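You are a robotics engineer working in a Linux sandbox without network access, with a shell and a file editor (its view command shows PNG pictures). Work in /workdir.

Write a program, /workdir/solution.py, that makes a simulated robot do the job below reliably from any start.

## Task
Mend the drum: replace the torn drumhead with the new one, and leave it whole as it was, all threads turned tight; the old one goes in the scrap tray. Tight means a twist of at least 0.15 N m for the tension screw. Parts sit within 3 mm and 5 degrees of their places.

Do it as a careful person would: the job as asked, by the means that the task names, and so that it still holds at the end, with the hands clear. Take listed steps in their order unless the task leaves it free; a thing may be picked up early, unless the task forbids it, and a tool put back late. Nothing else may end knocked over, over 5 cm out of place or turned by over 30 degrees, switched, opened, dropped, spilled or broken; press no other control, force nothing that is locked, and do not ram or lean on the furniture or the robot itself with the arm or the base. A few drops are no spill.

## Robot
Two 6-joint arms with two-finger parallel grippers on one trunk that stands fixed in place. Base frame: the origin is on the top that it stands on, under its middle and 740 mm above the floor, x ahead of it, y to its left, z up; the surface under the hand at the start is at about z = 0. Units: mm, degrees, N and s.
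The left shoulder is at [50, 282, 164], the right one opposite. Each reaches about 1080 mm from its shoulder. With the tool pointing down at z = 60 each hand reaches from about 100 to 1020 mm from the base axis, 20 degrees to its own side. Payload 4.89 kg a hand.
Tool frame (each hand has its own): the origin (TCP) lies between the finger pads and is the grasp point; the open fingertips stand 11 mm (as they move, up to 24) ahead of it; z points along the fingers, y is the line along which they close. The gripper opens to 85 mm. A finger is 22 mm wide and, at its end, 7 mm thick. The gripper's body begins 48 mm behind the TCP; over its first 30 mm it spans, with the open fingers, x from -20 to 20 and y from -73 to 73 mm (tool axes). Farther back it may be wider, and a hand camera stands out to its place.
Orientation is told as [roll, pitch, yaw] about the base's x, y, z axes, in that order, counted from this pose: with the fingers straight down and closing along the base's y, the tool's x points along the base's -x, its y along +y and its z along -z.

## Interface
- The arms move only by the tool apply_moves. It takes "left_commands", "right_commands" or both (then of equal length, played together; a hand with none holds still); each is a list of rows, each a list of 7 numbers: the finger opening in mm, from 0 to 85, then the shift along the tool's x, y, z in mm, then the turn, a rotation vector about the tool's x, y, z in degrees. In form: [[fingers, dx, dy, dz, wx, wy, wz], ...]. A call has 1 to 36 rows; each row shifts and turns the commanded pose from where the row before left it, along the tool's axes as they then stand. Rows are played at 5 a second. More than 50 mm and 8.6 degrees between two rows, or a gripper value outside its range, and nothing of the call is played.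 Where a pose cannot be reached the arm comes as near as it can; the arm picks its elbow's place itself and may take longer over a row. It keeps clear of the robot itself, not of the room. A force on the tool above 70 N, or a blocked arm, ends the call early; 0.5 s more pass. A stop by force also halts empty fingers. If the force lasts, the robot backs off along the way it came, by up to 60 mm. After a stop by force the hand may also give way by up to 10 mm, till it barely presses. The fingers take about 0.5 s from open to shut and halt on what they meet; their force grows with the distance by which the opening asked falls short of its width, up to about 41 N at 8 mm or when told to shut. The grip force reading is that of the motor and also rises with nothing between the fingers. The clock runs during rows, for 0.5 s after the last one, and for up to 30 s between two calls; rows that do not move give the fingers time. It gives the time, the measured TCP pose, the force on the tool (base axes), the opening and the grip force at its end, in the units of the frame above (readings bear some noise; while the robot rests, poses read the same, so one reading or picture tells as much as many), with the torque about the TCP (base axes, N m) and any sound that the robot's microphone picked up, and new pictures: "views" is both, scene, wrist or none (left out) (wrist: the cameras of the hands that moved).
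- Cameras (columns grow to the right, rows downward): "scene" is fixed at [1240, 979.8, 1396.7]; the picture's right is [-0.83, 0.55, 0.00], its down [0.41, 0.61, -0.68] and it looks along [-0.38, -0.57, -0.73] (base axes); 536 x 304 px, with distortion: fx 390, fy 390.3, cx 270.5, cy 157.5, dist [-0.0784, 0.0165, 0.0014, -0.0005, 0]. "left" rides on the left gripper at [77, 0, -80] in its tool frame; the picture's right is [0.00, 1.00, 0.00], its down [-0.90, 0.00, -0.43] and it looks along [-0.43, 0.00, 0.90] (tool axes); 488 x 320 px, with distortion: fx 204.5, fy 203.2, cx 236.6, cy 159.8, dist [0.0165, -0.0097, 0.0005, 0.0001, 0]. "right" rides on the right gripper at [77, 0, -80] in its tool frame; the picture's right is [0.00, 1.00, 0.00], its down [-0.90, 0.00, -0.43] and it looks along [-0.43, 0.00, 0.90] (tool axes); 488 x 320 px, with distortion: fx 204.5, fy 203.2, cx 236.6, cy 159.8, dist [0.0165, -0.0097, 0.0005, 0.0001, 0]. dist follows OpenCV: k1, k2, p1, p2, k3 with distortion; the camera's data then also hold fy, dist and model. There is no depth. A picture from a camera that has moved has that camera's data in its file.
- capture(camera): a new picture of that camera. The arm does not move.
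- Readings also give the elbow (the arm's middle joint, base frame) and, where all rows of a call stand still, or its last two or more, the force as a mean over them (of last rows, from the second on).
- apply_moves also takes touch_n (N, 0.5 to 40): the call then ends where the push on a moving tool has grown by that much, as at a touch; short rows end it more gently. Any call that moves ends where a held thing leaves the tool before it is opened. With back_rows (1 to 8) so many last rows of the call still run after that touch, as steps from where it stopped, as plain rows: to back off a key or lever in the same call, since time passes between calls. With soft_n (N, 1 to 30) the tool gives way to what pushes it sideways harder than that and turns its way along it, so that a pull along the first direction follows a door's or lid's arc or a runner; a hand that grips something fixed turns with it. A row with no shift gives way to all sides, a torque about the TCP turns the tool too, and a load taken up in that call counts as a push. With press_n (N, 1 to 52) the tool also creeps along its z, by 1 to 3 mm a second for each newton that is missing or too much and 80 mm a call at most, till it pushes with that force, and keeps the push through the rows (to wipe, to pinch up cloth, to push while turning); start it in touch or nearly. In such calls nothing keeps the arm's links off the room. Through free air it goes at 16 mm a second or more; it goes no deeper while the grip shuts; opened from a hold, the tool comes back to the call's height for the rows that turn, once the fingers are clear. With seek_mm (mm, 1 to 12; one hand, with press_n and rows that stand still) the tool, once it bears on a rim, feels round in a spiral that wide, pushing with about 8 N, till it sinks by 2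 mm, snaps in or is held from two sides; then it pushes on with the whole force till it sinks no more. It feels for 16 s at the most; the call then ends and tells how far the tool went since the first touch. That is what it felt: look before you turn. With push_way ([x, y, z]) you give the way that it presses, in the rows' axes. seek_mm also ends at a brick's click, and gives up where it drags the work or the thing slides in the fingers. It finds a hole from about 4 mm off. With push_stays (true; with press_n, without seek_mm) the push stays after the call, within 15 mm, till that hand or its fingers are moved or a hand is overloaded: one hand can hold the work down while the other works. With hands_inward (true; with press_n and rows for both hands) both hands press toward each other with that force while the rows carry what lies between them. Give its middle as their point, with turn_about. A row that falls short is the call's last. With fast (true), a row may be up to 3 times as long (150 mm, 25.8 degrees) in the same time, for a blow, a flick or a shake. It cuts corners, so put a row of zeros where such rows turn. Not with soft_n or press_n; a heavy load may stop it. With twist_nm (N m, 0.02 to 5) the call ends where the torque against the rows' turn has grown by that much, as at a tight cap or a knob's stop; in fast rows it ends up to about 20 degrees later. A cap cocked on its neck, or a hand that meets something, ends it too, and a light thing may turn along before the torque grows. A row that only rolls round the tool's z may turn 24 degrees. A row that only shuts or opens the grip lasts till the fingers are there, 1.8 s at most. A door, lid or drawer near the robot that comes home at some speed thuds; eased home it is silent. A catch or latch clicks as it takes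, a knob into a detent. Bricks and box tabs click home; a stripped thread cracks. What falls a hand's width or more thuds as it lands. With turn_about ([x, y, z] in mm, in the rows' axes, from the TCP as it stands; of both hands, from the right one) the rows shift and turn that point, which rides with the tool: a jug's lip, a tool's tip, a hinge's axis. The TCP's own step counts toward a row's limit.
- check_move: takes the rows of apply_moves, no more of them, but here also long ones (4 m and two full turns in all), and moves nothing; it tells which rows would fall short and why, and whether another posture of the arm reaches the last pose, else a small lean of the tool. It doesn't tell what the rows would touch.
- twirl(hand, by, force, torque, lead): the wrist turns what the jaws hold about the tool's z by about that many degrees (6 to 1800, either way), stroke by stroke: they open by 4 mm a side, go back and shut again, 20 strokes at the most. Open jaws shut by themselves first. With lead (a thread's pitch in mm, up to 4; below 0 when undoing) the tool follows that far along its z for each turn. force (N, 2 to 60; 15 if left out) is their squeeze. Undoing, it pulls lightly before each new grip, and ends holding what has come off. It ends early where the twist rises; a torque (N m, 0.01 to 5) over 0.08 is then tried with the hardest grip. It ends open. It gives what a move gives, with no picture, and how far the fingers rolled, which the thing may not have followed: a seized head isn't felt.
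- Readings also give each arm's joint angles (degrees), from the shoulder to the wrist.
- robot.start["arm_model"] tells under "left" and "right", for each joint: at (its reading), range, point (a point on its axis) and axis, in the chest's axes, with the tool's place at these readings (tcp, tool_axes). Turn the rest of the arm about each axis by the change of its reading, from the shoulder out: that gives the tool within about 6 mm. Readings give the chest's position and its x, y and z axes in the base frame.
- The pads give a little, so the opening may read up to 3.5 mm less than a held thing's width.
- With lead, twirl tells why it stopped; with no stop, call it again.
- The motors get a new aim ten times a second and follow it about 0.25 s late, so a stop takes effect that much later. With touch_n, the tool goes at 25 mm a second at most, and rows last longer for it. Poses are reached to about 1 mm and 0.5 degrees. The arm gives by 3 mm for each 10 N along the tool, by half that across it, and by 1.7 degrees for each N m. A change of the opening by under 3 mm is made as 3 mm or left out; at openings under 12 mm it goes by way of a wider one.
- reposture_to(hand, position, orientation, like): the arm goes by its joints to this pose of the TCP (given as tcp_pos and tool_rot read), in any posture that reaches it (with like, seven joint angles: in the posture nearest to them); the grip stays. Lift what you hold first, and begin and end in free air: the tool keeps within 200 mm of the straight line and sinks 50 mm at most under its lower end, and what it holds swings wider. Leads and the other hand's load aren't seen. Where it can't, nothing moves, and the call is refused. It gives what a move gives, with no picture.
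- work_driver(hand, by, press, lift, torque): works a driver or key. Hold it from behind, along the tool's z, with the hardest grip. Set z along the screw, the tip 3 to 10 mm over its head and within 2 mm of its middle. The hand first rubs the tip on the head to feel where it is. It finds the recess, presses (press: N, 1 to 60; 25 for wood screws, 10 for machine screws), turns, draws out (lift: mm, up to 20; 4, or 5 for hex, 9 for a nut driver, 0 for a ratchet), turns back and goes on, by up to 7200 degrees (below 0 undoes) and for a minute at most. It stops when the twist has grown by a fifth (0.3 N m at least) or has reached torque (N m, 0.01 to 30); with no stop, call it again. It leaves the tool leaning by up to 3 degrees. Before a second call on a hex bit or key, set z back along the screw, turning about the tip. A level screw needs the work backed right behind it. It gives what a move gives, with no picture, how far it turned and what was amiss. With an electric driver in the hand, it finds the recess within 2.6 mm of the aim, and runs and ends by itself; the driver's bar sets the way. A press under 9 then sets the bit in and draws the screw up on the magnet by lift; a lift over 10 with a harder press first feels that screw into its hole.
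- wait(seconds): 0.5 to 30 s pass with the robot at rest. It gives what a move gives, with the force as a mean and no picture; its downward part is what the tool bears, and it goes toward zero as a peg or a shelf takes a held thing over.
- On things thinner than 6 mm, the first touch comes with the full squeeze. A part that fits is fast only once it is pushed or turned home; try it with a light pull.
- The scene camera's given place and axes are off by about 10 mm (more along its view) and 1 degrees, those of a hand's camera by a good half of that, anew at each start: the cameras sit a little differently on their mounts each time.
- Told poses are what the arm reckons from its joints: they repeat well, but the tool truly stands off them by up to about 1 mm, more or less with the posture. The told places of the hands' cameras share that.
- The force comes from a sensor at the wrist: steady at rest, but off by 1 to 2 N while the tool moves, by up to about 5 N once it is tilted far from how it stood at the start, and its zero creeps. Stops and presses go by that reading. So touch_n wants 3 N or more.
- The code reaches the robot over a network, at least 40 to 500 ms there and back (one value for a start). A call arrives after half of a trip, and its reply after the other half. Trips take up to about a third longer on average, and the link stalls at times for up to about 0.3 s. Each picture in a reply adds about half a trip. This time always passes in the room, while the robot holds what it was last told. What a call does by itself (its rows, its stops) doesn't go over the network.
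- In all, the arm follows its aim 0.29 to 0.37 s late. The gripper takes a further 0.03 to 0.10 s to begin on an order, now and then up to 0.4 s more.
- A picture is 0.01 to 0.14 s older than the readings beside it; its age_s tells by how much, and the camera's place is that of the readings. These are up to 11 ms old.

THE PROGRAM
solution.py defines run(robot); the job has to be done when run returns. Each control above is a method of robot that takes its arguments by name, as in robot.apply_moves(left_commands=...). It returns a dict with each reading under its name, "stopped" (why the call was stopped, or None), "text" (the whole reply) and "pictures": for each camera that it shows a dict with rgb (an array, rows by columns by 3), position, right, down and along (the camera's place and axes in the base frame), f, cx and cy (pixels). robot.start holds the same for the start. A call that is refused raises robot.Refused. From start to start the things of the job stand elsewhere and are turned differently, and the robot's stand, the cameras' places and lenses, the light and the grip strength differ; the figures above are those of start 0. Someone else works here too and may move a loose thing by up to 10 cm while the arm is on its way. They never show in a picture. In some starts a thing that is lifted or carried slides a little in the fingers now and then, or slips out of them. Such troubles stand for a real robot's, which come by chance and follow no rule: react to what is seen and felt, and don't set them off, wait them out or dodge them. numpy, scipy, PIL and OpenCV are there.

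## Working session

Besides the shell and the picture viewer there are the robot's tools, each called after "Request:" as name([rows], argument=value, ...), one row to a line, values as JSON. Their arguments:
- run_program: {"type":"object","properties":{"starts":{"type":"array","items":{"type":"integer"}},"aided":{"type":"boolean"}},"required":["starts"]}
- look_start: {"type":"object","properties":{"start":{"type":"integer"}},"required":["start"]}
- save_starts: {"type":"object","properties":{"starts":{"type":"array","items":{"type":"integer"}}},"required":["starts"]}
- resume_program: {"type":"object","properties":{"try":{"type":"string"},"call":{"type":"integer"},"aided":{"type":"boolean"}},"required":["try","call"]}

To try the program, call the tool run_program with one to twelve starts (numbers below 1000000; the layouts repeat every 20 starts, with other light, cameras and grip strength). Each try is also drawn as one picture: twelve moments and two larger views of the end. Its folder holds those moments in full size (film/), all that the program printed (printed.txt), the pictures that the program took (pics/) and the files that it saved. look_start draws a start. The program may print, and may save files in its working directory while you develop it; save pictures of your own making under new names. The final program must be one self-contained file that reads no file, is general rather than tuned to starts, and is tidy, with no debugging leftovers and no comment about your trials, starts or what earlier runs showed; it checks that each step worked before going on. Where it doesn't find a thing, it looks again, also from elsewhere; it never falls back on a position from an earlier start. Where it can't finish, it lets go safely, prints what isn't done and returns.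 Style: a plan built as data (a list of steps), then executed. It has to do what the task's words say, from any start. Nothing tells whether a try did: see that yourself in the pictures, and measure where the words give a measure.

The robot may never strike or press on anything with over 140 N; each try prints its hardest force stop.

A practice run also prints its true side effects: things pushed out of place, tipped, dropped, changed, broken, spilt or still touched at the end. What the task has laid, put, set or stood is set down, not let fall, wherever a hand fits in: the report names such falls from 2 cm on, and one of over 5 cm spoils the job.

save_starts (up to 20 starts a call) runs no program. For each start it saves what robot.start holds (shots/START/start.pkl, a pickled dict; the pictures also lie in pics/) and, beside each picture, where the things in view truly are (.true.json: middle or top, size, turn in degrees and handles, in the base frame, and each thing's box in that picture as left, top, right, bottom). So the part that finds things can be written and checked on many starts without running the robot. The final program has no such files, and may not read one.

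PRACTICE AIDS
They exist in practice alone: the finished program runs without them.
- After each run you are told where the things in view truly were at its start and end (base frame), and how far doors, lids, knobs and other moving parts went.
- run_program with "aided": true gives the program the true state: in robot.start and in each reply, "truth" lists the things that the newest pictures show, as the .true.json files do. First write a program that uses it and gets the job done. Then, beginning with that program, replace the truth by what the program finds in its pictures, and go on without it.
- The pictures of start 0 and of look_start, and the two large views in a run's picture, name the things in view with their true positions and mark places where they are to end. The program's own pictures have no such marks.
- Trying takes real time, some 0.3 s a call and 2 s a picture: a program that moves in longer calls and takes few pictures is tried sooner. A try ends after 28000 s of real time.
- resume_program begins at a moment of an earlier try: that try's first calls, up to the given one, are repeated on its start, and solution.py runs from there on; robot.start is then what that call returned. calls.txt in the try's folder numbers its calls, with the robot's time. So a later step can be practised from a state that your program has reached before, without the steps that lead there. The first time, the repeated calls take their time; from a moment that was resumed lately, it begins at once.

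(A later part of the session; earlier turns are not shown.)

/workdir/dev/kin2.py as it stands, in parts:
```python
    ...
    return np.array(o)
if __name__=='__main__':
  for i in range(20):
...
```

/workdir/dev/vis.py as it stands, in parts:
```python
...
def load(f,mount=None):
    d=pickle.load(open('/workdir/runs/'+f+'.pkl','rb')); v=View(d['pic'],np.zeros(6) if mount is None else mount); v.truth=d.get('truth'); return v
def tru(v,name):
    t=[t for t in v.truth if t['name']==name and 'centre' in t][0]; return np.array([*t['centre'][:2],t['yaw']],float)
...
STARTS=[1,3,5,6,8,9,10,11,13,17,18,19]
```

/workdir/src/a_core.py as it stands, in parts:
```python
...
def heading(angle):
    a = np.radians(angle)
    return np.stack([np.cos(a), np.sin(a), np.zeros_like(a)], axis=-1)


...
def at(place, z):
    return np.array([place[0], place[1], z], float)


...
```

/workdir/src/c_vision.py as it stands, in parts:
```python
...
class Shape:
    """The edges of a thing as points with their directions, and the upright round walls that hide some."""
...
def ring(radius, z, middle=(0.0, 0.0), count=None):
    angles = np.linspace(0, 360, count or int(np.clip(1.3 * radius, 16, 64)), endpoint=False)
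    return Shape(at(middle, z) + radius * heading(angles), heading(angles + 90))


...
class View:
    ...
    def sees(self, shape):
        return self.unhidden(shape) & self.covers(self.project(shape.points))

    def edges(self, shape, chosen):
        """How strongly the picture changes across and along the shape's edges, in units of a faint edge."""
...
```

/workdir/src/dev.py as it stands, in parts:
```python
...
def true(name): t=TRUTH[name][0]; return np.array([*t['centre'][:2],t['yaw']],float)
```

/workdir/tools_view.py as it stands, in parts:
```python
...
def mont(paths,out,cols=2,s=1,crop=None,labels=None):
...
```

```bash
cd /workdir && cat src/b_plan.py src/c_vision.py src/dev.py
```

```text
# ---------------------------------------------------------------- keeping the arms clear

LEAFLET_TOP = (-45.0, 265.0)
LEAFLET_PLATES = ((96.0, 210.0), (-96.0, 170.0))
HEAD_RADIUS = 85.0
PAD_HALF = 11.0
FINGERTIP = 23.3
CLASP_OPENING = 22.0


def limbs(arm, p):
    """The arm at a pose as a row of balls (middles, radii), or None where it does not reach."""
    rot = axes(p)
    tcp, along = p[:3], rot[:, 2]
    wrist = tcp - 242 * along
    if apart(wrist, arm.base) < 200 or abs(p[5] - arm.mid_yaw(wrist)) > 168:
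        return None
    ahead = heading(arm.mid_yaw(wrist))
    inward = arm.side * np.cross(UP, ahead)
    link = arm.side * np.cross(along, inward)
    link /= np.linalg.norm(link)
    span = wrist - 100 * link - 134 * inward - arm.base
    reach = np.linalg.norm(span)
    if not 150 < reach < 795:
        return None
    rise = np.arctan2(span[2], span @ ahead) + np.arccos((425**2 + reach**2 - 392**2) / (850 * reach))
    upper = np.cos(rise) * ahead + np.sin(rise) * UP
    base, elbow, hand = arm.base, arm.base + 425 * upper, arm.base + span
    parts = [
        (base + 98 * inward, base + 138 * inward, 60, 3),
        (base + 138 * inward, base + 138 * inward + 400 * upper, 53, 21),
        (elbow + 27 * inward, elbow + 147 * inward, 55, 4),
        (elbow + 7 * inward, hand + 7 * inward, 40, 14),
        (hand - 13 * inward, hand + 127 * inward, 42, 6),
        (wrist - 110 * link, wrist + 10 * link, 42, 6),
        (wrist - 20 * along, tcp - 90 * along, 45, 8),
        (tcp + rot @ [45, 0, -85], tcp + rot @ [77, 0, -85], 25, 3),
        (tcp + rot @ [0, -35, -55], tcp + rot @ [0, 35, -55], 22, 4),
    ]
    return (np.vstack([np.linspace(a, b, n) for a, b, _, n in parts]),
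            np.concatenate([np.full(n, float(r)) for _, _, r, n in parts]))


def off_leaflet(points, leaflet):
    """How far points are from the leaflet's board and from the prop behind it."""
    front, side = heading(leaflet[2] - 90), heading(leaflet[2])
    top = at(leaflet, LEAFLET_TOP[1]) + LEAFLET_TOP[0] * front
    gaps = []
    for foot, half_width in LEAFLET_PLATES:
        slope = at(leaflet, 0) + foot * front - top
        d = points - top
        nearest = (np.clip(d @ slope / (slope @ slope), 0, 1)[:, None] * slope
                   + np.clip(d @ side, -half_width, half_width)[:, None] * side)
        gaps.append(np.linalg.norm(d - nearest, axis=1))
    return np.min(gaps, axis=0)


def room_around(body, places):
    """The least gap between an arm and the leaflet or the drum."""
    if body is None:
        return -100.0
    points, radii = body
    sideways = np.linalg.norm(points[:, :2] - places["drum"][:2], axis=1) - 104
    off_drum = np.hypot(np.maximum(sideways, 0), np.maximum(points[:, 2] - 100, 0))
    return float((np.minimum(off_leaflet(points, places["leaflet"]), off_drum) - radii).min())


def room_between(a, b):
    if a is None or b is None:
        return -100.0
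    return float((np.linalg.norm(a[0][:, None] - b[0][None], axis=2) - a[1][:, None] - b[1][None]).min())


def clasp_pose(arm, middle, rim_z, line, slant, gap=0.0):
    """The pose in which the side of a hand's fingers meets a drumhead's rim.

    The left hand stands in the direction `line` from the head's middle and the right one opposite.
    A slant is (roll about that line, lean away from the head, the tool's yaw from that line).
    """
    roll, lean, twist = slant
    out = -arm.side * heading(line)
    rot = turned(roll * heading(line)) @ turned(lean * np.cross(UP, out)) @ axes(pose([0, 0, 0], line + twist))
    height = rim_z + (1.0 if lean > 0 else 8.0 if lean < 0 else 4.5)
    overlap = (4.0 if lean > 0 else 6.5 if lean < 0 else 3.0) + 18 * abs(np.sin(np.radians(roll)))
    touch = at(middle, height) + (np.sqrt(HEAD_RADIUS**2 - PAD_HALF**2) + gap) * out
    point = touch - rot @ [-np.sign(out @ rot[:, 0]) * PAD_HALF, 0, FINGERTIP - overlap]
    return pose_from(point, rot, line + twist)


# ---------------------------------------------------------------- seeing

FINGER_ROW = 178


class Shape:
    """The edges of a thing as points with their directions, and the upright round walls that hide some."""

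    def __init__(self, points=(), tangents=(), walls=(), period=0.0):
        self.points = np.reshape(points, (-1, 3)).astype(float)
        self.tangents = np.reshape(tangents, (-1, 3)).astype(float)
        self.walls = np.reshape(walls, (-1, 5)).astype(float)
        self.period = period

    def __add__(self, other):
        return Shape(np.vstack([self.points, other.points]), np.vstack([self.tangents, other.tangents]),
                     np.vstack([self.walls, other.walls]), max(self.period, other.period))

    def put(self, place, lift=0.0):
        rot, shift = turned([0, 0, place[2]]), at(place, lift)
        walls = self.walls.copy()
        walls[:, :2] = walls[:, :2] @ rot[:2, :2].T + shift[:2]
        walls[:, 3:] += lift
        return Shape(self.points @ rot.T + shift, self.tangents @ rot.T, walls, self.period)

    def repeating(self, period):
        return Shape(self.points, self.tangents, self.walls, period)


def ring(radius, z, middle=(0.0, 0.0), count=None):
    angles = np.linspace(0, 360, count or int(np.clip(1.3 * radius, 16, 64)), endpoint=False)
    return Shape(at(middle, z) + radius * heading(angles), heading(angles + 90))


def wall(radius, low, high, middle=(0.0, 0.0)):
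    return Shape(walls=[middle[0], middle[1], radius, low, high])


def line(a, b, step=8.0):
    a, b = np.array(a, float), np.array(b, float)
    length = np.linalg.norm(b - a)
    share = np.linspace(2.5 / length, 1 - 2.5 / length, int(length / step) + 2)[:, None]
    return Shape(a + share * (b - a), np.tile((b - a) / length, (len(share), 1)))


def oblong(half_x, half_y, z):
    corners = [(half_x * i, half_y * j, z) for i, j in ((1, 1), (-1, 1), (-1, -1), (1, -1))]
    return sum((line(corners[k - 1], corners[k]) for k in range(4)), Shape())


class View:
    """One picture of a hand's camera. `mount` corrects the camera's told place and axes."""

    def __init__(self, picture, mount):
        self.picture, self.mount = picture, mount
        self.rgb = cv2.GaussianBlur(picture["rgb"].astype(np.float32), (0, 0), 0.7)
        self.slopes = [cv2.Sobel(self.rgb, cv2.CV_32F, *d, scale=1 / 8) for d in ((1, 0), (0, 1))]
        self.faint = 1.5 + 0.03 * float(np.median(self.rgb[:FINGER_ROW]))

    def camera(self, mount=None):
        mount = self.mount if mount is None else mount
        told = np.array([self.picture[k] for k in ("right", "down", "along")], float)
        return np.array(self.picture["position"], float) + mount[:3] @ told, turned(mount[3:]) @ told

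    def project(self, points, mount=None):
        """Pixels of points in the base frame; far outside the picture for what the lens does not take in."""
        position, rot = self.camera(mount)
        local = (points - position) @ rot.T
        x, y = np.moveaxis(local[..., :2] / np.maximum(local[..., 2:], 1e-3), -1, 0)
        r2 = np.minimum(x * x + y * y, 2.5)
        k1, k2, p1, p2, k3 = self.picture.get("dist", np.zeros(5))
        radial = 1 + r2 * (k1 + r2 * (k2 + r2 * k3))
        u = x * radial + 2 * p1 * x * y + p2 * (r2 + 2 * x * x)
        v = y * radial + 2 * p2 * x * y + p1 * (r2 + 2 * y * y)
        pixels = np.stack([self.picture["f"] * u + self.picture["cx"],
                           self.picture.get("fy", self.picture["f"]) * v + self.picture["cy"]], axis=-1)
        return np.where(r2[..., None] < 2.5, pixels, -1e3)

    def covers(self, pixels, margin=3):
        u, v = pixels[..., 0], pixels[..., 1]
        return (u > margin) & (u < self.rgb.shape[1] - 1 - margin) & (v > margin) & (v < FINGER_ROW)

    def unhidden(self, shape):
        """Which points of a shape are not behind one of its walls."""
        ray = self.camera()[0] - shape.points
        free = np.ones(len(ray), bool)
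        a = np.maximum((ray[:, :2] ** 2).sum(1), 1e-9)
        for x, y, radius, low, high in shape.walls:
            d = shape.points[:, :2] - [x, y]
            b = (d * ray[:, :2]).sum(1)
            square = b * b - a * ((d * d).sum(1) - radius**2)
            for sign in (-1, 1):
                z = shape.points[:, 2] + ray[:, 2] * (-b + sign * np.sqrt(np.maximum(square, 0))) / a
                free &= ~((square > 0) & (z > shape.points[:, 2] + 0.5) & (z > low) & (z < high))
        return free

    def sees(self, shape):
        return self.unhidden(shape) & self.covers(self.project(shape.points))

    def edges(self, shape, chosen):
        """How strongly the picture changes across and along the shape's edges, in units of a faint edge."""
        pixels = self.project(shape.points[chosen])
        along = self.project(shape.points[chosen] + shape.tangents[chosen]) - pixels
        along /= np.maximum(np.linalg.norm(along, axis=1, keepdims=True), 1e-6)
        gx, gy = (cv2.remap(s, pixels[None].astype(np.float32), None, cv2.INTER_CUBIC)[0] for s in self.slopes)
        across = ((gx * along[:, 1:] - gy * along[:, :1]) ** 2).mean(1)
        lengthwise = ((gx * along[:, :1] + gy * along[:, 1:]) ** 2).mean(1)
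        return across / self.faint**2, lengthwise / self.faint**2

    def colours(self, points):
        pixels = self.project(points)
        pixels = pixels[self.covers(pixels)]
        return self.rgb[np.round(pixels[:, 1]).astype(int), np.round(pixels[:, 0]).astype(int)]

    def from_above(self, xs, ys, z):
        """The picture as if it showed the plane at height z, and which part of that plane it covers."""
        pixels = self.project(np.stack(np.broadcast_arrays(xs[:, None], ys[None], float(z)), axis=-1))
        flat = cv2.remap(self.rgb, pixels.astype(np.float32), None, cv2.INTER_LINEAR, borderMode=cv2.BORDER_REPLICATE)
        return flat, self.covers(pixels)


def guesses(view, shape, low, high, count=4, cell=2.5):
    """The places between two corners at which a shape's level edges fit a picture best."""
    level = np.abs(shape.tangents[:, 2]) < 0.01
    shape = Shape(shape.points[level], shape.tangents[level], period=shape.period)
    span = np.linalg.norm(shape.points[:, :2], axis=1).max()
    pad = int(span / cell) + 2
    xs, ys = (np.arange(a - pad * cell, b + pad * cell, cell) for a, b in zip(low, high))
    fields = {}
    for z in set(shape.points[:, 2]):
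        flat, covered = view.from_above(xs, ys, z)
        gx, gy = (cv2.Sobel(flat, cv2.CV_32F, *d, scale=1 / 8) for d in ((0, 1), (1, 0)))
        xx, yy, xy = (gx * gx).mean(2), (gy * gy).mean(2), (gx * gy).mean(2)
        weight = covered / (xx + yy + view.faint**2)
        fields[z] = ((yy - xx) * weight).astype(np.float32), (-2 * xy * weight).astype(np.float32), covered
    size = len(xs) - 2 * pad, len(ys) - 2 * pad
    best, best_yaw = np.zeros(size), np.zeros(size)
    for yaw in np.arange(0, max(shape.period, 1), np.degrees(1.6 * cell / span)):
        spun = shape.put([0, 0, yaw])
        doubled = 2 * np.arctan2(spun.tangents[:, 1], spun.tangents[:, 0])
        total, seen = np.zeros(size, np.float32), np.zeros(size, np.float32)
        for (i, j), z, angle in zip(np.round(spun.points[:, :2] / cell).astype(int) + pad, shape.points[:, 2], doubled):
            cosine, sine, covered = (f[i:i + size[0], j:j + size[1]] for f in fields[z])
            total += float(np.cos(angle)) * cosine + float(np.sin(angle)) * sine
            seen += covered
        score = total / np.maximum(seen, 0.7 * len(doubled))
        best_yaw[score > best] = yaw
        best = np.maximum(best, score)
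    peaks = np.argwhere((best == ndimage.maximum_filter(best, 9)) & (best > 0.1))
    peaks = sorted(peaks, key=lambda ij: -best[tuple(ij)])[:count]
    return [np.array([xs[i + pad], ys[j + pad], best_yaw[i, j]]) for i, j in peaks]


def match(views, shape, place, lift=0.0):
    """How well a shape at a place agrees with pictures (0 to 1), and the share of it that they cover."""
    placed = shape.put(place, lift)
    scores, covered = [], np.zeros(len(shape.points), bool)
    for view in views:
        chosen = view.sees(placed)
        covered |= view.covers(view.project(placed.points))
        if chosen.any():
            across, lengthwise = view.edges(placed, chosen)
            scores.append((across - lengthwise) / (across + lengthwise + 1))
    return (float(np.concatenate(scores).mean()) if scores else 0.0), float(covered.mean())


def refine(views, shape, place, lift=0.0, free_height=False):
    """Slide a shape onto the edges in the pictures. Gives its place and how much higher it lies."""
    state = np.array([*place, lift], float)
    free = [0, 1] + [2] * (shape.period > 0) + [3] * free_height
    unit = np.array([1.0, 1.0, np.degrees(1 / np.linalg.norm(shape.points[:, :2], axis=1).max()), 2.0])[free]
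    for reach in (2.0, 0.6):
        chosen = [(view, view.sees(shape.put(state, state[3]))) for view in views]
        chosen = [(view, mask) for view, mask in chosen if mask.any()]

        def misfit(change):
            trial = state.copy()
            trial[free] += change * unit
            placed = shape.put(trial, trial[3])
            return -sum(np.log1p(view.edges(placed, mask)[0]).sum() for view, mask in chosen)

        corners = reach * np.vstack([np.zeros(len(free)), np.eye(len(free))])
        options = dict(initial_simplex=corners, xatol=0.03, fatol=1.0, maxfev=300)
        state[free] += optimize.minimize(misfit, corners[0], method="Nelder-Mead", options=options).x * unit
    return state[:3], state[3]


def search(view, shape, low, high):
    """The best fit of a shape in one picture between two corners: (agreement, share covered, place)."""
    found = [(0.0, 0.0, None)]
    for guess in guesses(view, shape, low, high):
        place = refine([view], shape, guess)[0]
        found.append((*match([view], shape, place), place))
    return max(found, key=lambda f: f[0] * min(f[1], 0.7))


def calibrate(views, shape, places):
    """Find how a camera sits on its mount from pictures of one thing, and where that thing is."""
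    mount, place, lift = views[0].mount, np.mean(places, axis=0), 0.0
    for _ in range(3):
        fits = [shape.put(*refine([view], shape, guess, lift, True)) for view, guess in zip(views, places)]
        pixels = [view.project(fit.points) for view, fit in zip(views, fits)]

        def errors(x):
            points = shape.put(x[6:9]).points
            off = [(view.project(points, x[:6]) - seen).ravel() / np.sqrt(len(points)) for view, seen in zip(views, pixels)]
            return np.concatenate(off + [x[:3] / 60, x[3:6] / 6])

        solution = optimize.least_squares(errors, np.r_[mount, place], x_scale=[5, 5, 5, 1, 1, 1, 5, 5, 1])
        mount[:], place = solution.x[:6], solution.x[6:9]
        places = [place] * len(views)
    return place, float(np.sqrt((solution.fun[:-6] ** 2).sum() / len(views)))

# ---- development hooks
import pickle
TRUTH={}
class Spy:
    def __init__(s,robot,verbose=True):
        s.r=robot; s.start=robot.start; s.Refused=robot.Refused; s.n=0; s.last=robot.start; s.verbose=verbose; s.note(robot.start); s.log=open('log.txt','w')
    def note(s,r):
        new={}
        for t in r.get('truth') or []:
            if 'centre' in t: new.setdefault(t['name'],[]).append(t)
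        TRUTH.update(new)
    def say(s,*a): print(*a,file=s.log,flush=True)
    def apply_moves(s,**k):
        L=s.last=s.r.apply_moves(**k); s.n+=1
        ex=[l.replace('the force on the tool changed by as much as was asked','TOUCH').split('; the commanded')[0][:200] for l in L['text'].split('\n') if not l.startswith(('left_','right_','chest','time')) and 'joints allow' not in l and 'so far' not in l]
        for h in('left','right'):
            if h+'_commands' in k:
                s.say(f"#{s.n} t={L['time_s']} {h[0]}",L[h+'_tcp_pos'],L[h+'_tool_rot'],'F',L.get(h+'_mean force',L[h+'_contact_force']),'T',L[h+'_torque'],'o',L[h+'_opening'],L[h+'_grasp_force'],{a:b for a,b in k.items() if 'commands' not in a} or '',*ex)
        return L
    def capture(s,camera):
        r=s.r.capture(camera=camera); s.n+=1; s.note(r); s.pic=r
        return r
    def snap(s,cam,name,show=()):
        r=s.capture(getattr(cam,'name',cam)); pic=r['pictures'][getattr(cam,'name',cam)]
        pickle.dump(dict(pic=pic,truth=r.get('truth'),read={k:v for k,v in s.last.items() if k!='pictures'}),open(name+'.pkl','wb'))
        cv2.imwrite(name+'.png',pic['rgb'][...,::-1])
        s.say(f'#{s.n}',name,[(t['name'],t['centre'],t['yaw'],t['tilt']) for t in r['truth'] if 'centre' in t and any(w in t['name'] for w in show)])
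def true(name): t=TRUTH[name][0]; return np.array([*t['centre'][:2],t['yaw']],float)
```

```bash
cd /workdir && cat dev/vis.py dev/v1.py dev/s4.py dev/e11.py dev/e12.py dev/e13.py dev/e14.py lg.py tools_view.py; cat dev/kin2.py | head -30; ls shots/0 shots/0/pics; ls runs/010_start1 runs/011_start0 runs/012_start0 runs/013_start0
```

```text
import pickle,time,glob,sys
sys.path.insert(0,'/workdir')
from tools_view import mont
exec(''.join(open(f).read() for f in sorted(glob.glob('/workdir/src/[a-c]_*.py'))+glob.glob('/workdir/src/d_shapes.py')))
np.set_printoptions(precision=2,suppress=True,linewidth=170)
def load(f,mount=None):
    d=pickle.load(open('/workdir/runs/'+f+'.pkl','rb')); v=View(d['pic'],np.zeros(6) if mount is None else mount); v.truth=d.get('truth'); return v
def tru(v,name):
    t=[t for t in v.truth if t['name']==name and 'centre' in t][0]; return np.array([*t['centre'][:2],t['yaw']],float)
def draw(v,shapes,s=3):
    im=cv2.resize(v.picture['rgb'][...,::-1],None,fx=s,fy=s,interpolation=cv2.INTER_CUBIC)
    for sh in shapes:
        for u,ok in zip(v.project(sh.points),v.sees(sh)):
            if ok and abs(u).max()<2000: cv2.circle(im,tuple(np.round((u+.5)*s-.5).astype(int)),1,(0,255,0),-1)
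    return im
STARTS=[1,3,5,6,8,9,10,11,13,17,18,19]
from vis import *
LUGS=[96*heading(45+90*k) for k in range(4)]
DR=(ring(84,113)+ring(80,113)+wall(84,92,113)+sum((ring(12.5,127,m,24)+wall(12.5,113,127,m) for m in LUGS),Shape())).repeating(90)
M={}
for s in STARTS:
  for h in 'rl':
    t0=time.time(); mount=np.zeros(6); V=[load(f'010_start{s}/c{h}{i}',mount) for i in range(4)]
    T=tru(V[0],'small drum'); sc=np.mean([t['centre'] for t in V[0].truth if t['name']=='tension screw'],axis=0)
    F=[search(v,DR,T[:2]-100,T[:2]+100) for v in V]
    P=[np.array([*f[2][:2],T[2]+wrap(f[2][2]-T[2],90)]) for f in F]
    place,res=calibrate(V,DR,P); M[s,h]=mount
    print(s,h,np.array([f[0] for f in F]),'mount',mount,'err',place-[*sc[:2],T[2]],'res %.2f'%res,'%.2f'%match(V,DR,place)[0],'%.1fs'%(time.time()-t0),flush=True)
pickle.dump(M,open('mounts.pkl','wb'))
import sys,time; sys.path.insert(0,'/workdir/dev')
exec(open('/workdir/src/a_core.py').read()+open('/workdir/src/b_plan.py').read())
from kin import truth; from kin2 import LY
import pickle
class Rb: start=pickle.load(open('/workdir/shots/0/start.pkl','rb'))
g=Rig(Rb)
SL=[(r,l) for r in(-20,-10,0,10,20) for l in(-10,0,10)]
LINES=np.arange(50,201,10.)
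def table(c,zs,places,lines):
    M=np.full((len(lines),len(SL),len(SL)),99.)
    for i,line in enumerate(lines):
      for z,gap in zs:
        B=[[limbs(a,clasp_pose(a,c,z,line,s,gap)) for s in SL] for a in g.arms]
        C=[[room_around(b,places) for b in bb] for bb in B]
        for j in range(len(SL)):
            for k in range(len(SL)):
                m=min(C[0][j],C[1][k],M[i,j,k])
                M[i,j,k]=min(m,room_between(B[0][j],B[1][k])-5) if m>-5 else m
    return M
for i in range(20):
    t0=time.time()
    T=truth(i); places=dict(leaflet=np.array([200,LY[i],90.]),drum=np.array([*T['small drum']['centre'][:2],90]))
    nh=T['new drumhead']['centre']
    A=table(nh,[(31,7),(125,0)],places,LINES); B=table(places['drum'],[(83,7),(125,0)],places,LINES)
    cost=np.array([abs(r)*.06+abs(l)*.08 for r,l in SL])
    S=np.minimum(np.minimum(A[:,None],B[None]),16)-cost[:,None]-cost[None]-0.01*abs(LINES[:,None]-LINES[None])[...,None,None]
    a,b,j,k=np.unravel_index(S.argmax(),S.shape)
    tl=T['scrap tray']['yaw']+np.array([-45,45]); C=table(T['scrap tray']['centre'],[(5,4)],places,tl)
    print(i,LINES[a],LINES[b],SL[j],SL[k],A[a,j,k].round(),B[b,j,k].round(),'| old',B[:,7,7].max().round(),LINES[B[:,7,7].argmax()],B[:,7,6].max().round(),'tray',tl,C[:,7,7].round(),round(time.time()-t0,1),flush=True)
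def both(g,T,step=45,**k):
    n=max(len(between(a.aim,p,step)) for a,p in T.items())
    return g.play({a:[a.aim+(p-a.aim)*(i+1)/n for i in range(n)] for a,p in T.items()},**k)
def still(g): g.play({a:[a.aim]*3 for a in g.arms})
def carry(g,c0,c1,by,step=25,**k):
    n=int(np.ceil(max((np.linalg.norm(c1-c0)+np.radians(abs(by))*110)/step,abs(by)/5,1)))
    P={a:[] for a in g.arms}
    for i in range(1,n+1):
        T=turned([0,0,by*i/n])
        for a in g.arms: P[a].append(pose_from(c0+(c1-c0)*i/n+T@(a.aim[:3]-c0),T@axes(a.aim),a.aim[5]+by*i/n))
    return g.play(P,**k)
def run(robot):
    S=Spy(robot); g=Rig(S); L,R=g.left,g.right
    S.snap('scene','s0',['torn','tray']); S.snap(R,'r0',['torn','tray'])
    tr=true('scrap tray'); c=true('small drum'); nh=true('new drumhead')
    c0=at((L.aim+R.aim)/2,149)
    carry(g,c0,at(tr,149),38); still(g); S.snap(R,'r1',['torn','tray'])
    carry(g,at(tr,149),at(tr,40),0); still(g)
    carry(g,at(tr,40),at(tr,9),0,step=10); still(g);S.snap(R,'r2',['torn','tray'])
    d=heading(128); both(g,{L:L.aim+[*(5*d),0,0,0],R:R.aim-[*(5*d),0,0,0]}); still(g)
    both(g,{a:raised(a.aim,220) for a in g.arms}); S.snap(R,'r3',['torn','tray'])
    L.go(pose([400,330,300],0),grip=85); R.go(pose(at(c,250),-45),grip=85); S.snap(R,'shell0',['small']); R.roll(45); S.snap(R,'shell1',['small']); R.roll(135); S.snap(R,'shell2',['small'])
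    R.roll(0); R.go(pose([500,-290,250],0))
    L.grip=R.grip=22
    sl={L:(10,10,-180),R:(10,0,-180)}; line=190
    def T(c,z,line,gap): return {a:clasp_pose(a,c,z,line,sl[a],gap) for a in g.arms}
    both(g,{L:pose([400,0,250],0),R:T(nh,150,line,8)[R]})
    both(g,T(nh,150,line,8)); S.snap('scene','s1'); both(g,T(nh,31,line,8)); still(g); S.snap('scene','s2',['leaflet','new']); S.snap(R,'r4',['new'])
    for gap in(1,-1,-2.5,-4): both(g,T(nh,31,line,gap)); still(g)
    carry(g,at(nh,31),at(nh,130),0,step=15); still(g); S.snap(R,'r5',['new']); S.snap(L,'l5',['new'])
    carry(g,at(nh,130),at(c,130),-120); still(g); S.snap(R,'r6',['new','small']); S.snap('scene','s3',['leaflet','new'])
    carry(g,at(c,130),at(c,104),0); still(g)
    for z in(101,98,95,92,89,86,84,82):
        carry(g,at(c,0),at(c,-3 if z>85 else -2),0); still(g); S.snap(R,'r7',['new','small'])
def both(g,T,step=45,**k):
    n=max(len(between(a.aim,p,step)) for a,p in T.items())
    return g.play({a:[a.aim+(p-a.aim)*(i+1)/n for i in range(n)] for a,p in T.items()},**k)
def settle(a,t):
    for i in range(3):
        e=t-a.pose
        if np.abs(e[:2]).max()<0.5 and np.abs(e[3:]).max()<.25: break
        a.go(a.aim+e*.8)
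def run(robot):
    S=Spy(robot); g=Rig(S); L,R=g.left,g.right
    c=np.array([575.3,-75.6,91.]); hp=np.array([244,279.2,0.])
    d=heading(70); both(g,{L:L.aim+[*(9*d),0,0,1],R:R.aim-[*(9*d),0,0,0]})
    both(g,{a:raised(a.aim,200) for a in g.arms})
    both(g,{L:pose([500,150,230],-90),R:pose([430,-286,330],0)}); L.trust_readings(1); R.trust_readings(1)
    L.go(pose(at(c,260),-90),grip=85); S.snap(L,'new_on',['new','small']); L.roll(-135); S.snap(L,'new_on2'); L.roll(-90)
    L.go(pose([326,279.2,200],-90),grip=25); L.go(raised(L.aim,50)); settle(L,pose([326,279.2,50],-90)); L.go(raised(L.aim,33)); L.fingers(0,3); L.go(raised(L.aim,200)); S.snap(L,'h',['hoop'])
    w=at(c,0)+82*heading(c[2])
    L.go(pose(at(w,200),1)); t=pose(at(w,145),1); L.go(t); settle(L,t); L.rest(); S.snap(L,'h2',['hoop','new'])
    for i in range(8):
        L.shift([0,0,-3]); L.rest(); S.snap(L,'h3',['hoop','small'])
    L.fingers(25); L.go(raised(L.aim,260)); L.go(pose(at(c,260),-90),grip=85); S.snap(L,'h4',['hoop','small','new']); L.roll(-135); S.snap(L,'h5'); L.roll(-90)
    # screw from the far hole
    s=np.array([536.,53.]); y=81-180
    L.go(pose(at(s,200),y),grip=36); t=pose(at(s,110),y); L.go(t); settle(L,t); S.snap(L,'p0',['screw']); L.go(raised(L.aim,88)); L.fingers(0,3); L.rest(); L.go(raised(L.aim,230)); S.snap(L,'p1',['screw'])
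    w=at(c,0)+96*heading(c[2]-45)
    L.go(pose(at(w,230),y)); t=pose(at(w,190),y); L.go(t); settle(L,t); L.rest(); S.snap(L,'p2',['screw'])
    L.go(raised(L.aim,130),touch_n=4); L.rest(); S.snap(L,'p3',['screw','small','hoop'])
def run(robot):
    S=Spy(robot); g=Rig(S); L,R=g.left,g.right; L.grip=0
    mid=L.mid_yaw(L.aim)
    def stroke(to,**k):
        t=L.aim.copy(); t[2]-=(t[5]-to)/360; t[5]=to
        return g.play({L:between(L.aim,t,45,23.5)},**k)
    L.shift([0,0,-0.7]); stroke(mid-160); L.rest(); S.snap(L,'a',['tension'])
    for i in range(9):
        L.fingers(36); L.go(raised(L.aim,142+(.7 if i<1 else 0))); L.roll(mid+160); L.fingers(0)
        ok=stroke(mid-160,twist_nm=0.08); L.rest(); S.snap(L,'a',['tension','small'])
        if not ok: break
    L.fingers(36); L.roll(mid+160); L.fingers(0); L.rest()
    for i in range(24):
        stroke(L.aim[5]-5); L.rest()
        if i%3==2: S.snap(L,'a',['hoop','small'])
        if abs(L.twist)>0.7: break
    L.fingers(36); S.snap(L,'a',['hoop','small','tension'])
def run(robot):
    S=Spy(robot); g=Rig(S); L,R=g.left,g.right; L.grip=0
    p0=L.aim.copy()
    for off in([1.5,0],[0,1.5],[-1.5,0],[0,-1.5],[2.5,0],[-2.5,0],[0,2.5],[0,-2.5],[3.5,0],[-3.5,0],[0,3.5],[0,-3.5],[5,0],[0,5]):
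        t=raised(p0,182); t[:2]+=(off[0]*heading(46)+off[1]*heading(136))[:2]
        L.go(raised(L.aim,182)); L.trust_readings(1); L.go(t)
        L.go(raised(L.aim,148.3),touch_n=4); f=L.rest(); S.capture('left')
        print(off,'got',np.round([(L.pose-p0)[:3]@heading(a) for a in(46,136)],1),'z',L.pose[2],'F',f,[(t['centre'],t['yaw'],t['tilt']) for n in('small drum','drum hoop') for t in TRUTH[n]],[(t['centre'],t['tilt']) for t in TRUTH['tension screw'] if t['centre'][2]>80],file=open('out.txt','a'))
import sys,re
for l in open(f'runs/{sys.argv[1]}/log.txt').read().split('\n')[int(sys.argv[2]) if len(sys.argv)>2 else 0:int(sys.argv[3]) if len(sys.argv)>3 else None]:
    print(re.sub(r"[\[\],'()]",'',l).replace('drumhead','head').replace('small drum','drum').replace('tension ','')[:190])
import sys, json, pickle, numpy as np, cv2
def up(path, out, s=3, crop=None):
    im=cv2.imread(path)
    if crop: im=im[crop[1]:crop[3],crop[0]:crop[2]]
    cv2.imwrite(out, cv2.resize(im,None,fx=s,fy=s,interpolation=cv2.INTER_CUBIC))
def mont(paths,out,cols=2,s=1,crop=None,labels=None):
    ims=[]
    for i,p in enumerate(paths):
        im=cv2.imread(p) if isinstance(p,str) else p
        if crop: im=im[crop[1]:crop[3],crop[0]:crop[2]]
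        im=cv2.resize(im,None,fx=s,fy=s,interpolation=cv2.INTER_CUBIC)
        lab = labels[i] if labels else (p[-30:] if isinstance(p,str) else str(i))
        cv2.putText(im,lab,(3,12),cv2.FONT_HERSHEY_SIMPLEX,0.4,(0,255,0),1)
        ims.append(im)
    h=max(i.shape[0] for i in ims); w=max(i.shape[1] for i in ims)
    rows=(len(ims)+cols-1)//cols
    M=np.zeros((rows*h,cols*w,3),np.uint8)
    for k,im in enumerate(ims):
        M[k//cols*h:k//cols*h+im.shape[0],k%cols*w:k%cols*w+im.shape[1]]=im
    cv2.imwrite(out,M)
import numpy as np, json, pickle
from scipy.spatial.transform import Rotation as Rot
from kin import truth
UP=np.array([0,0,1.]); R0=np.diag([-1.,1.,-1.])
def dirv(a): return np.array([np.cos(np.radians(a)),np.sin(np.radians(a)),0])
def rot(axis,a): return Rot.from_rotvec(np.array(axis,float)*a,degrees=True).as_matrix()
def down(yaw): return rot(UP,yaw)@R0
def limbs(side,p,R):
    """capsules (a,b,r) of an arm; side +1 right, -1 left"""
    base=np.array([60,-420*side,164.]); tz=R[:,2]; wc=p-242*tz
    d=wc-base; r=np.hypot(*d[:2])
    if r<180: return None
    az=np.degrees(np.arctan2(d[1],d[0])-side*np.arcsin(134/r))
    u=dirv(az); n=side*dirv(az+90)
    a5=side*np.cross(tz,n); a5/=np.linalg.norm(a5)
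    w=wc-100*a5-134*n-base; L=np.linalg.norm(w)
    if L>805: return None
    el=np.arctan2(w[2],w@u)+np.arccos((425**2+L*L-392**2)/(2*425*L))
    k=np.cos(el)*u+np.sin(el)*UP; e=base+425*k; w=base+w
    caps=[(base+38*n,base+140*n,60),(base+138*n,base+138*n+400*k,53),(e+27*n,e+147*n,55),(e+7*n,w+7*n,40),(w-13*n,w+127*n,42),
          (wc-110*a5,wc+10*a5,42),(wc-20*tz,p-90*tz,45),(p+R@[30,0,-85],p+R@[77,0,-85],25),(p+R@[0,-30,-65],p+R@[0,30,-65],22)]
    return caps,az,L
def pts(caps,step=20):
    P=[];r=[]
    for a,b,q in caps:
        n=int(np.linalg.norm(b-a)/step)+2; P.append(a+np.linspace(0,1,n)[:,None]*(b-a)); r+= [q]*n
    return np.vstack(P),np.array(r)
def plate_dist(P,o,e1,e2,h1,h2):
    d=P-o; a=np.clip(d@e1,-h1,h1); b=np.clip(d@e2,-h2,h2)
    return np.linalg.norm(d-a[:,None]*e1-b[:,None]*e2,axis=1)
shots/0:
pics
start.pkl

shots/0/pics:
000_left.json
000_left.png
000_left.true.json
000_right.json
000_right.png
000_right.true.json
000_scene.json
000_scene.png
000_scene.true.json
runs/010_start1:
calls.txt
cl0.pkl
cl0.png
cl1.pkl
cl1.png
cl2.pkl
cl2.png
cl3.pkl
cl3.png
cr0.pkl
cr0.png
cr1.pkl
cr1.png
cr2.pkl
cr2.png
cr3.pkl
cr3.png
film
film.png
leaf.pkl
leaf.png
nr.pkl
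nr.png
pics
printed.txt
sc.pkl
sc.png
sl.pkl
sl.png
solution.py
sr.pkl
sr.png
stl.pkl
stl.png
str.pkl
str.png
trl.pkl
trl.png

runs/011_start0:
calls.txt
film
film.png
hoop_held.pkl
hoop_held.png
hoop_on.pkl
hoop_on.png
hoop_parked.pkl
hoop_parked.png
lift108.pkl
lift108.png
lift115.pkl
lift115.png
lift135.pkl
lift135.png
lift170.pkl
lift170.png
lift_s.pkl
lift_s.png
log.txt
old_on.pkl
old_on.png
pics
pre.pkl
pre.png
pre_s.pkl
pre_s.png
printed.txt
s0.pkl
s0.png
solution.py

runs/012_start0:
calls.txt
film
film.png
l5.pkl
l5.png
log.txt
pics
printed.txt
r0.pkl
r0.png
r1.pkl
r1.png
r2.pkl
r2.png
r3.pkl
r3.png
r4.pkl
r4.png
r5.pkl
r5.png
r6.pkl
r6.png
r7.pkl
r7.png
s0.pkl
s0.png
s1.pkl
s1.png
s2.pkl
s2.png
s3.pkl
s3.png
shell0.pkl
shell0.png
shell1.pkl
shell1.png
shell2.pkl
shell2.png
solution.py

runs/013_start0:
calls.txt
film
film.png
h.pkl
h.png
h2.pkl
h2.png
h3.pkl
h3.png
h4.pkl
h4.png
h5.pkl
h5.png
log.txt
new_on.pkl
new_on.png
new_on2.pkl
new_on2.png
p0.pkl
p0.png
p1.pkl
p1.png
p2.pkl
p2.png
p3.pkl
p3.png
pics
printed.txt
solution.py
```

```bash
cd /workdir && python -c "
import json,glob
for f in glob.glob('shots/0/**/*scene*.true.json',recursive=True):
    d=json.load(open(f))
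    for t in (d if isinstance(d,list) else d.get('things',d)): print(t)
"; cat dev/e10.py; cat dev/e9.py
```

```text
{'name': 'small drum', 'centre': [576.0, -76.0, 50.0], 'size': [160.0, 160.0, 100.0], 'yaw': 91.0, 'tilt': 0, 'foot_top_z': [0.0, 100.0], 'box': [242, 156, 286, 182]}
{'name': 'new drumhead', 'centre': [446.0, -312.0, 40.0], 'size': [170.0, 170.0, 19.0], 'yaw': 84.0, 'tilt': 0, 'foot_top_z': [31.0, 50.0], 'box': [244, 114, 276, 138]}
{'name': 'drum hoop', 'centre': [576.0, -76.0, 102.0], 'size': [168.0, 168.0, 20.0], 'yaw': 91.0, 'tilt': 0, 'foot_top_z': [92.0, 113.0], 'box': [241, 140, 286, 172]}
{'name': 'tension screw', 'centre': [506.0, -9.0, 94.0], 'size': [25.0, 25.0, 67.0], 'yaw': 91.0, 'tilt': 0, 'foot_top_z': [60.0, 127.0], 'box': [282, 151, 287, 162]}
{'name': 'tension screw', 'centre': [509.0, -145.0, 94.0], 'size': [25.0, 25.0, 67.0], 'yaw': 91.0, 'tilt': 0, 'foot_top_z': [60.0, 127.0], 'box': [264, 134, 270, 140]}
{'name': 'tension screw', 'centre': [645.0, -142.0, 94.0], 'size': [25.0, 25.0, 67.0], 'yaw': 91.0, 'tilt': 0, 'foot_top_z': [60.0, 127.0], 'box': [240, 146, 245, 157]}
{'name': 'tension screw', 'centre': [642.0, -6.0, 94.0], 'size': [25.0, 25.0, 67.0], 'yaw': 91.0, 'tilt': 0, 'foot_top_z': [60.0, 127.0], 'box': [257, 164, 263, 175]}
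{'name': 'torn drumhead', 'centre': [576.0, -76.0, 92.0], 'size': [170.0, 170.0, 19.0], 'yaw': 91.0, 'tilt': 0, 'foot_top_z': [83.0, 102.0], 'box': [246, 143, 281, 170]}
{'name': 'scrap tray', 'top': [468.0, 286.0, 5.0], 'size': [196.0, 196.0], 'yaw': 83.0}
{'name': 'scrap tray', 'centre': [468.0, 286.0, 14.0], 'size': [205.0, 205.0, 28.0], 'yaw': 83.0, 'tilt': 0, 'foot_top_z': [0.0, 28.0], 'box': [298, 181, 363, 235]}
{'name': 'screw stand', 'centre': [466.0, 64.0, 23.0], 'size': [50.0, 190.0, 45.0], 'yaw': 81.0, 'tilt': 0, 'foot_top_z': [0.0, 45.0], 'box': [280, 164, 320, 187]}
{'name': 'drumhead stand', 'centre': [446.0, -312.0, 24.0], 'size': [180.0, 180.0, 48.0], 'yaw': 84.0, 'tilt': 0, 'foot_top_z': [0.0, 48.0], 'box': [238, 124, 283, 145]}
def pair(g,c,z,phi,gap):
    d=heading(phi)
    return {g.left:g.left.fit(pose(at(c,z)+gap*d,phi+180)),g.right:g.right.fit(pose(at(c,z)-gap*d,phi+180))}
def both(g,T,step=45,**k):
    n=max(len(between(a.aim,p,step)) for a,p in T.items())
    return g.play({a:[a.aim+(p-a.aim)*(i+1)/n for i in range(n)] for a,p in T.items()},**k)
def run(robot):
    S=Spy(robot); g=Rig(S); L,R=g.left,g.right
    R.go(raised(R.aim,260)); R.go(pose([430,-290,300],0))
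    S.snap('scene','s0',['hoop','small'])
    c=true('small drum')
    L.go(raised(L.aim,260)); L.go(L.fit(pose(at(c,260),-90)),grip=85); S.snap(L,'hoop_on',['hoop','small'])
    w=at(c,0)+82*heading(c[2])
    L.go(L.fit(pose(at(w,200),c[2]-90)),grip=25); L.go(raised(L.aim,142))
    for d in ([.3,0,0],[0,.3,0],[-.3,0,0],[0,-.3,0]):
        for i in range(4): L.shift(d)
    L.go(raised(L.aim,120),touch_n=4); L.shift([0,0,1.5]); L.fingers(0,3); L.rest()
    L.shift([0,0,30],step=5); L.go(raised(L.aim,220)); L.rest(); S.snap(L,'hoop_held',['hoop','small'])
    L.go(pose([245+82,280,220],L.aim[5]-91)); L.go(raised(L.aim,50)); L.rest(); L.go(raised(L.aim,15),touch_n=5); L.rest(); L.fingers(25); L.go(raised(L.aim,200))
    L.go(pose([260,280,200],L.aim[5]),grip=85); S.snap(L,'hoop_parked',['hoop'])
    L.go(raised(L.aim,260)); L.go(L.fit(pose(at(c,260),-90))); S.snap(L,'old_on',['torn','small'])
    L.grip=R.grip=22
    both(g,pair(g,c,200,90,104)); both(g,pair(g,c,81+23.3,90,104)); S.snap(L,'pre',['torn','small']); S.snap('scene','pre_s')
    both(g,pair(g,c,81+23.3,90,97)); g.play({L:[L.aim]*3,R:[R.aim]*3})
    for gap in (96,95,94,93):
        both(g,pair(g,c,81+23.3,90,gap)); g.play({L:[L.aim]*3,R:[R.aim]*3})
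    for z in (108,115,135,170):
        both(g,pair(g,c,z,90,93),step=5); g.play({L:[L.aim]*3,R:[R.aim]*3}); S.snap(L,f'lift{z}',['torn','small'])
    S.snap('scene','lift_s')
def run(robot):
    g=Rig(robot); L,R=g.L,g.R
    c=np.array(g.T['small drum'][0]['centre']); nh=np.array(g.T['new drumhead'][0]['centre']); st=np.array(g.T['screw stand'][0]['centre']); tr=np.array(g.T['scrap tray'][0]['centre'])
    g.play({L:L.rows([([440,200,420],0)],85),R:R.rows([([440,-230,420],0)],85)})
    g.snap(L,'sl'); g.snap(R,'sr'); g.snap('scene','sc')
    for h,park in((R,[450,-300,330]),(L,[450,300,330])):
        if h is R: L.go([450,300,330],0)
        m=h.mid_yaw(c); n=h.name[0]
        if h is L: c2=at(c,0)+np.array([-20,30,0])
        else: c2=c
        for i,(dy,off,z) in enumerate([(-135,0,270),(-45,40,215),(45,0,270),(135,-40,215)]):
            yaw=m+dy; p=at(c2,z)+off*dirv(yaw+90)
            h.roll(yaw); h.go(p); g.snap(h,f'c{n}{i}')
        h.go(at(h.p,280))
        if h is R:
            h.roll(-45); h.go([nh[0]+20,max(nh[1]+30,-310),230]); g.snap(h,'nr')
            h.roll(90); h.go(at(st,230)-[20,0,0]); g.snap(h,'str')
        else:
            h.roll(-90); h.go(at(st,200)); g.snap(h,'stl'); h.go(at(tr,230)); g.snap(h,'trl')
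            h.go([420,180,380]); h.roll(125); g.snap(h,'leaf',['leaflet'])
        h.roll(0); h.go(park)
```

View /workdir/start0/pics/000_scene.png

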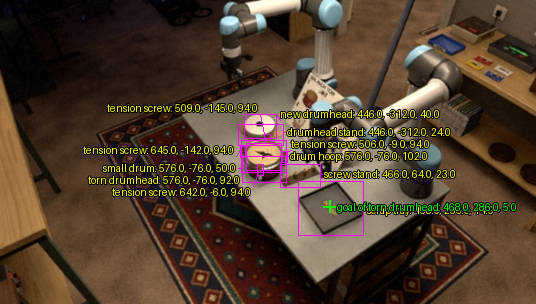

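```bash
cd /workdir && python -c "
from tools_view import *
mont([f'runs/010_start{s}/{n}.png' for s in (1,8) for n in ('sl','sr','leaf')]+[f'runs/010_start{s}/{n}.png' for s in (1,8) for n in ('nr','stl','trl')],'v/a.png',cols=3,s=1.3,crop=(0,0,488,200))
"
```

```text
(no output)
```

View /workdir/v/a.png

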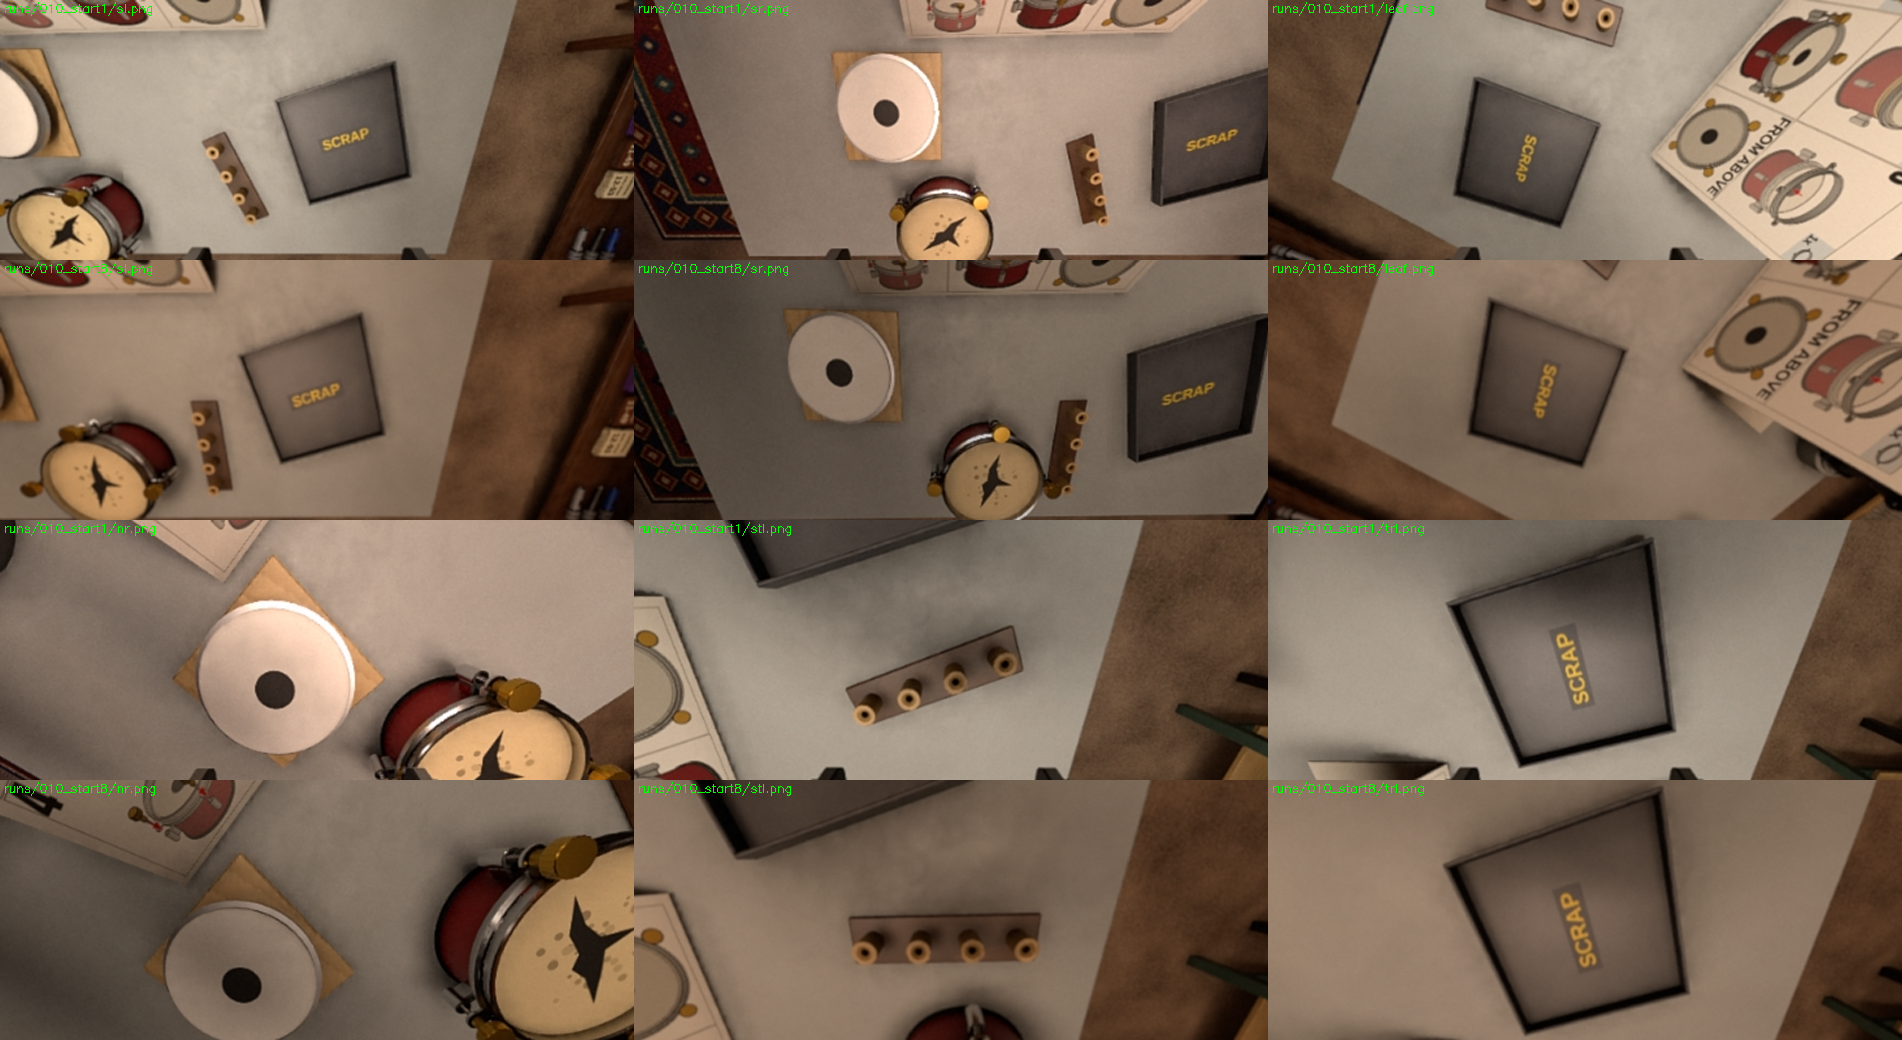

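```bash
cd /workdir/dev && cat > v2.py <<'EOF'
from vis import *
M=pickle.load(open('mounts.pkl','rb'))
BAD={(5,'r'),(8,'l'),(17,'l'),(18,'l'),(1,'l')}
def rz(items,rs,zs,walls=Shape()):
    A=np.zeros((len(zs),len(rs)))
    for i,z in enumerate(zs):
        for j,r in enumerate(rs):
            sc=[]
            for v,p in items:
                sh=(ring(r,z,count=40)+walls).put(p); ch=v.sees(sh)
                if ch.any():
                    a,l=v.edges(sh,ch); sc.append(np.log1p(a))
            A[i,j]=np.concatenate(sc).mean() if sc else 0
    return A
def peaks(A,rs,zs,n=8):
    P=np.argwhere(A==ndimage.maximum_filter(A,3)); P=sorted(P,key=lambda ij:-A[tuple(ij)])[:n]
    return [(float(rs[j]),float(zs[i]),round(float(A[i,j]),2)) for i,j in P]
def img(A,s=8): 
    return cv2.resize(cv2.applyColorMap((255*(A-A.min())/np.ptp(A)).astype(np.uint8)[::-1],cv2.COLORMAP_JET),None,fx=s,fy=s,interpolation=cv2.INTER_NEAREST)
if __name__=='__main__':
    D=[];Sx=[];N=[];ST=[]
    for s in STARTS:
        for h in 'rl':
            if (s,h) in BAD: continue
            for i in (0,1,2,3):
                if (s+i)%2: continue
                v=load(f'010_start{s}/c{h}{i}',M[s,h]); sc=[t['centre'] for t in v.truth if t['name']=='tension screw']
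                if len(sc)<4: continue
                D.append((v,np.array([*np.mean(sc,axis=0)[:2],0]))); Sx+=[(v,np.array([*c[:2],0])) for c in sc[:2]]
            if h=='r': v=load(f'010_start{s}/nr',M[s,h]); N.append((v,tru(v,'new drumhead')))
            v=load(f'010_start{s}/st{h}',M[s,h]); p=tru(v,'screw stand'); ST+=[(v,at(p,0)+d*heading(p[2]+90)) for d in(-70,-23.3,23.3,70)]
    ims=[]
    for name,it,rs,zs in(('drum',D,np.arange(70,90,.5),np.arange(80,120,1.)),('screw',Sx,np.arange(8,16,.25),np.arange(105,135,1.)),('dot',N,np.arange(15,27,.5),np.arange(40,60,1.)),('new',N,np.arange(70,92,.5),np.arange(20,60,1.)),('stand',ST,np.arange(2,16,.25),np.arange(35,55,1.))):
        A=rz(it,rs,zs); print(name,peaks(A,rs,zs)); ims.append(img(A))
    mont(ims,'../v/a.png',cols=5)
EOF
python v2.py; cd ..; python -c "
from tools_view import *
mont([f'runs/010_start{s}/{n}.png' for s,h in ((5,'r'),(8,'l'),(18,'l')) for n in ('c'+h+'0','c'+h+'1','c'+h+'3')],'v/b.png',cols=3,s=1.3,crop=(0,0,488,200))
"
```

```text
drum [(84.5, 113.0, 2.57), (80.0, 112.0, 2.46), (86.5, 102.0, 2.36), (85.5, 104.0, 2.35), (78.0, 101.0, 2.17), (80.5, 119.0, 2.07), (88.0, 87.0, 1.83), (84.0, 91.0, 1.65)]
screw [(11.75, 128.0, 2.4), (12.5, 115.0, 1.56), (10.25, 105.0, 1.42)]
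dot [(20.5, 50.0, 4.04)]
new [(85.0, 36.0, 2.42), (79.0, 47.0, 1.96), (70.0, 47.0, 0.02), (70.0, 37.0, 0.02)]
stand [(3.75, 44.0, 2.93), (7.25, 36.0, 2.2), (10.25, 45.0, 2.12)]
```

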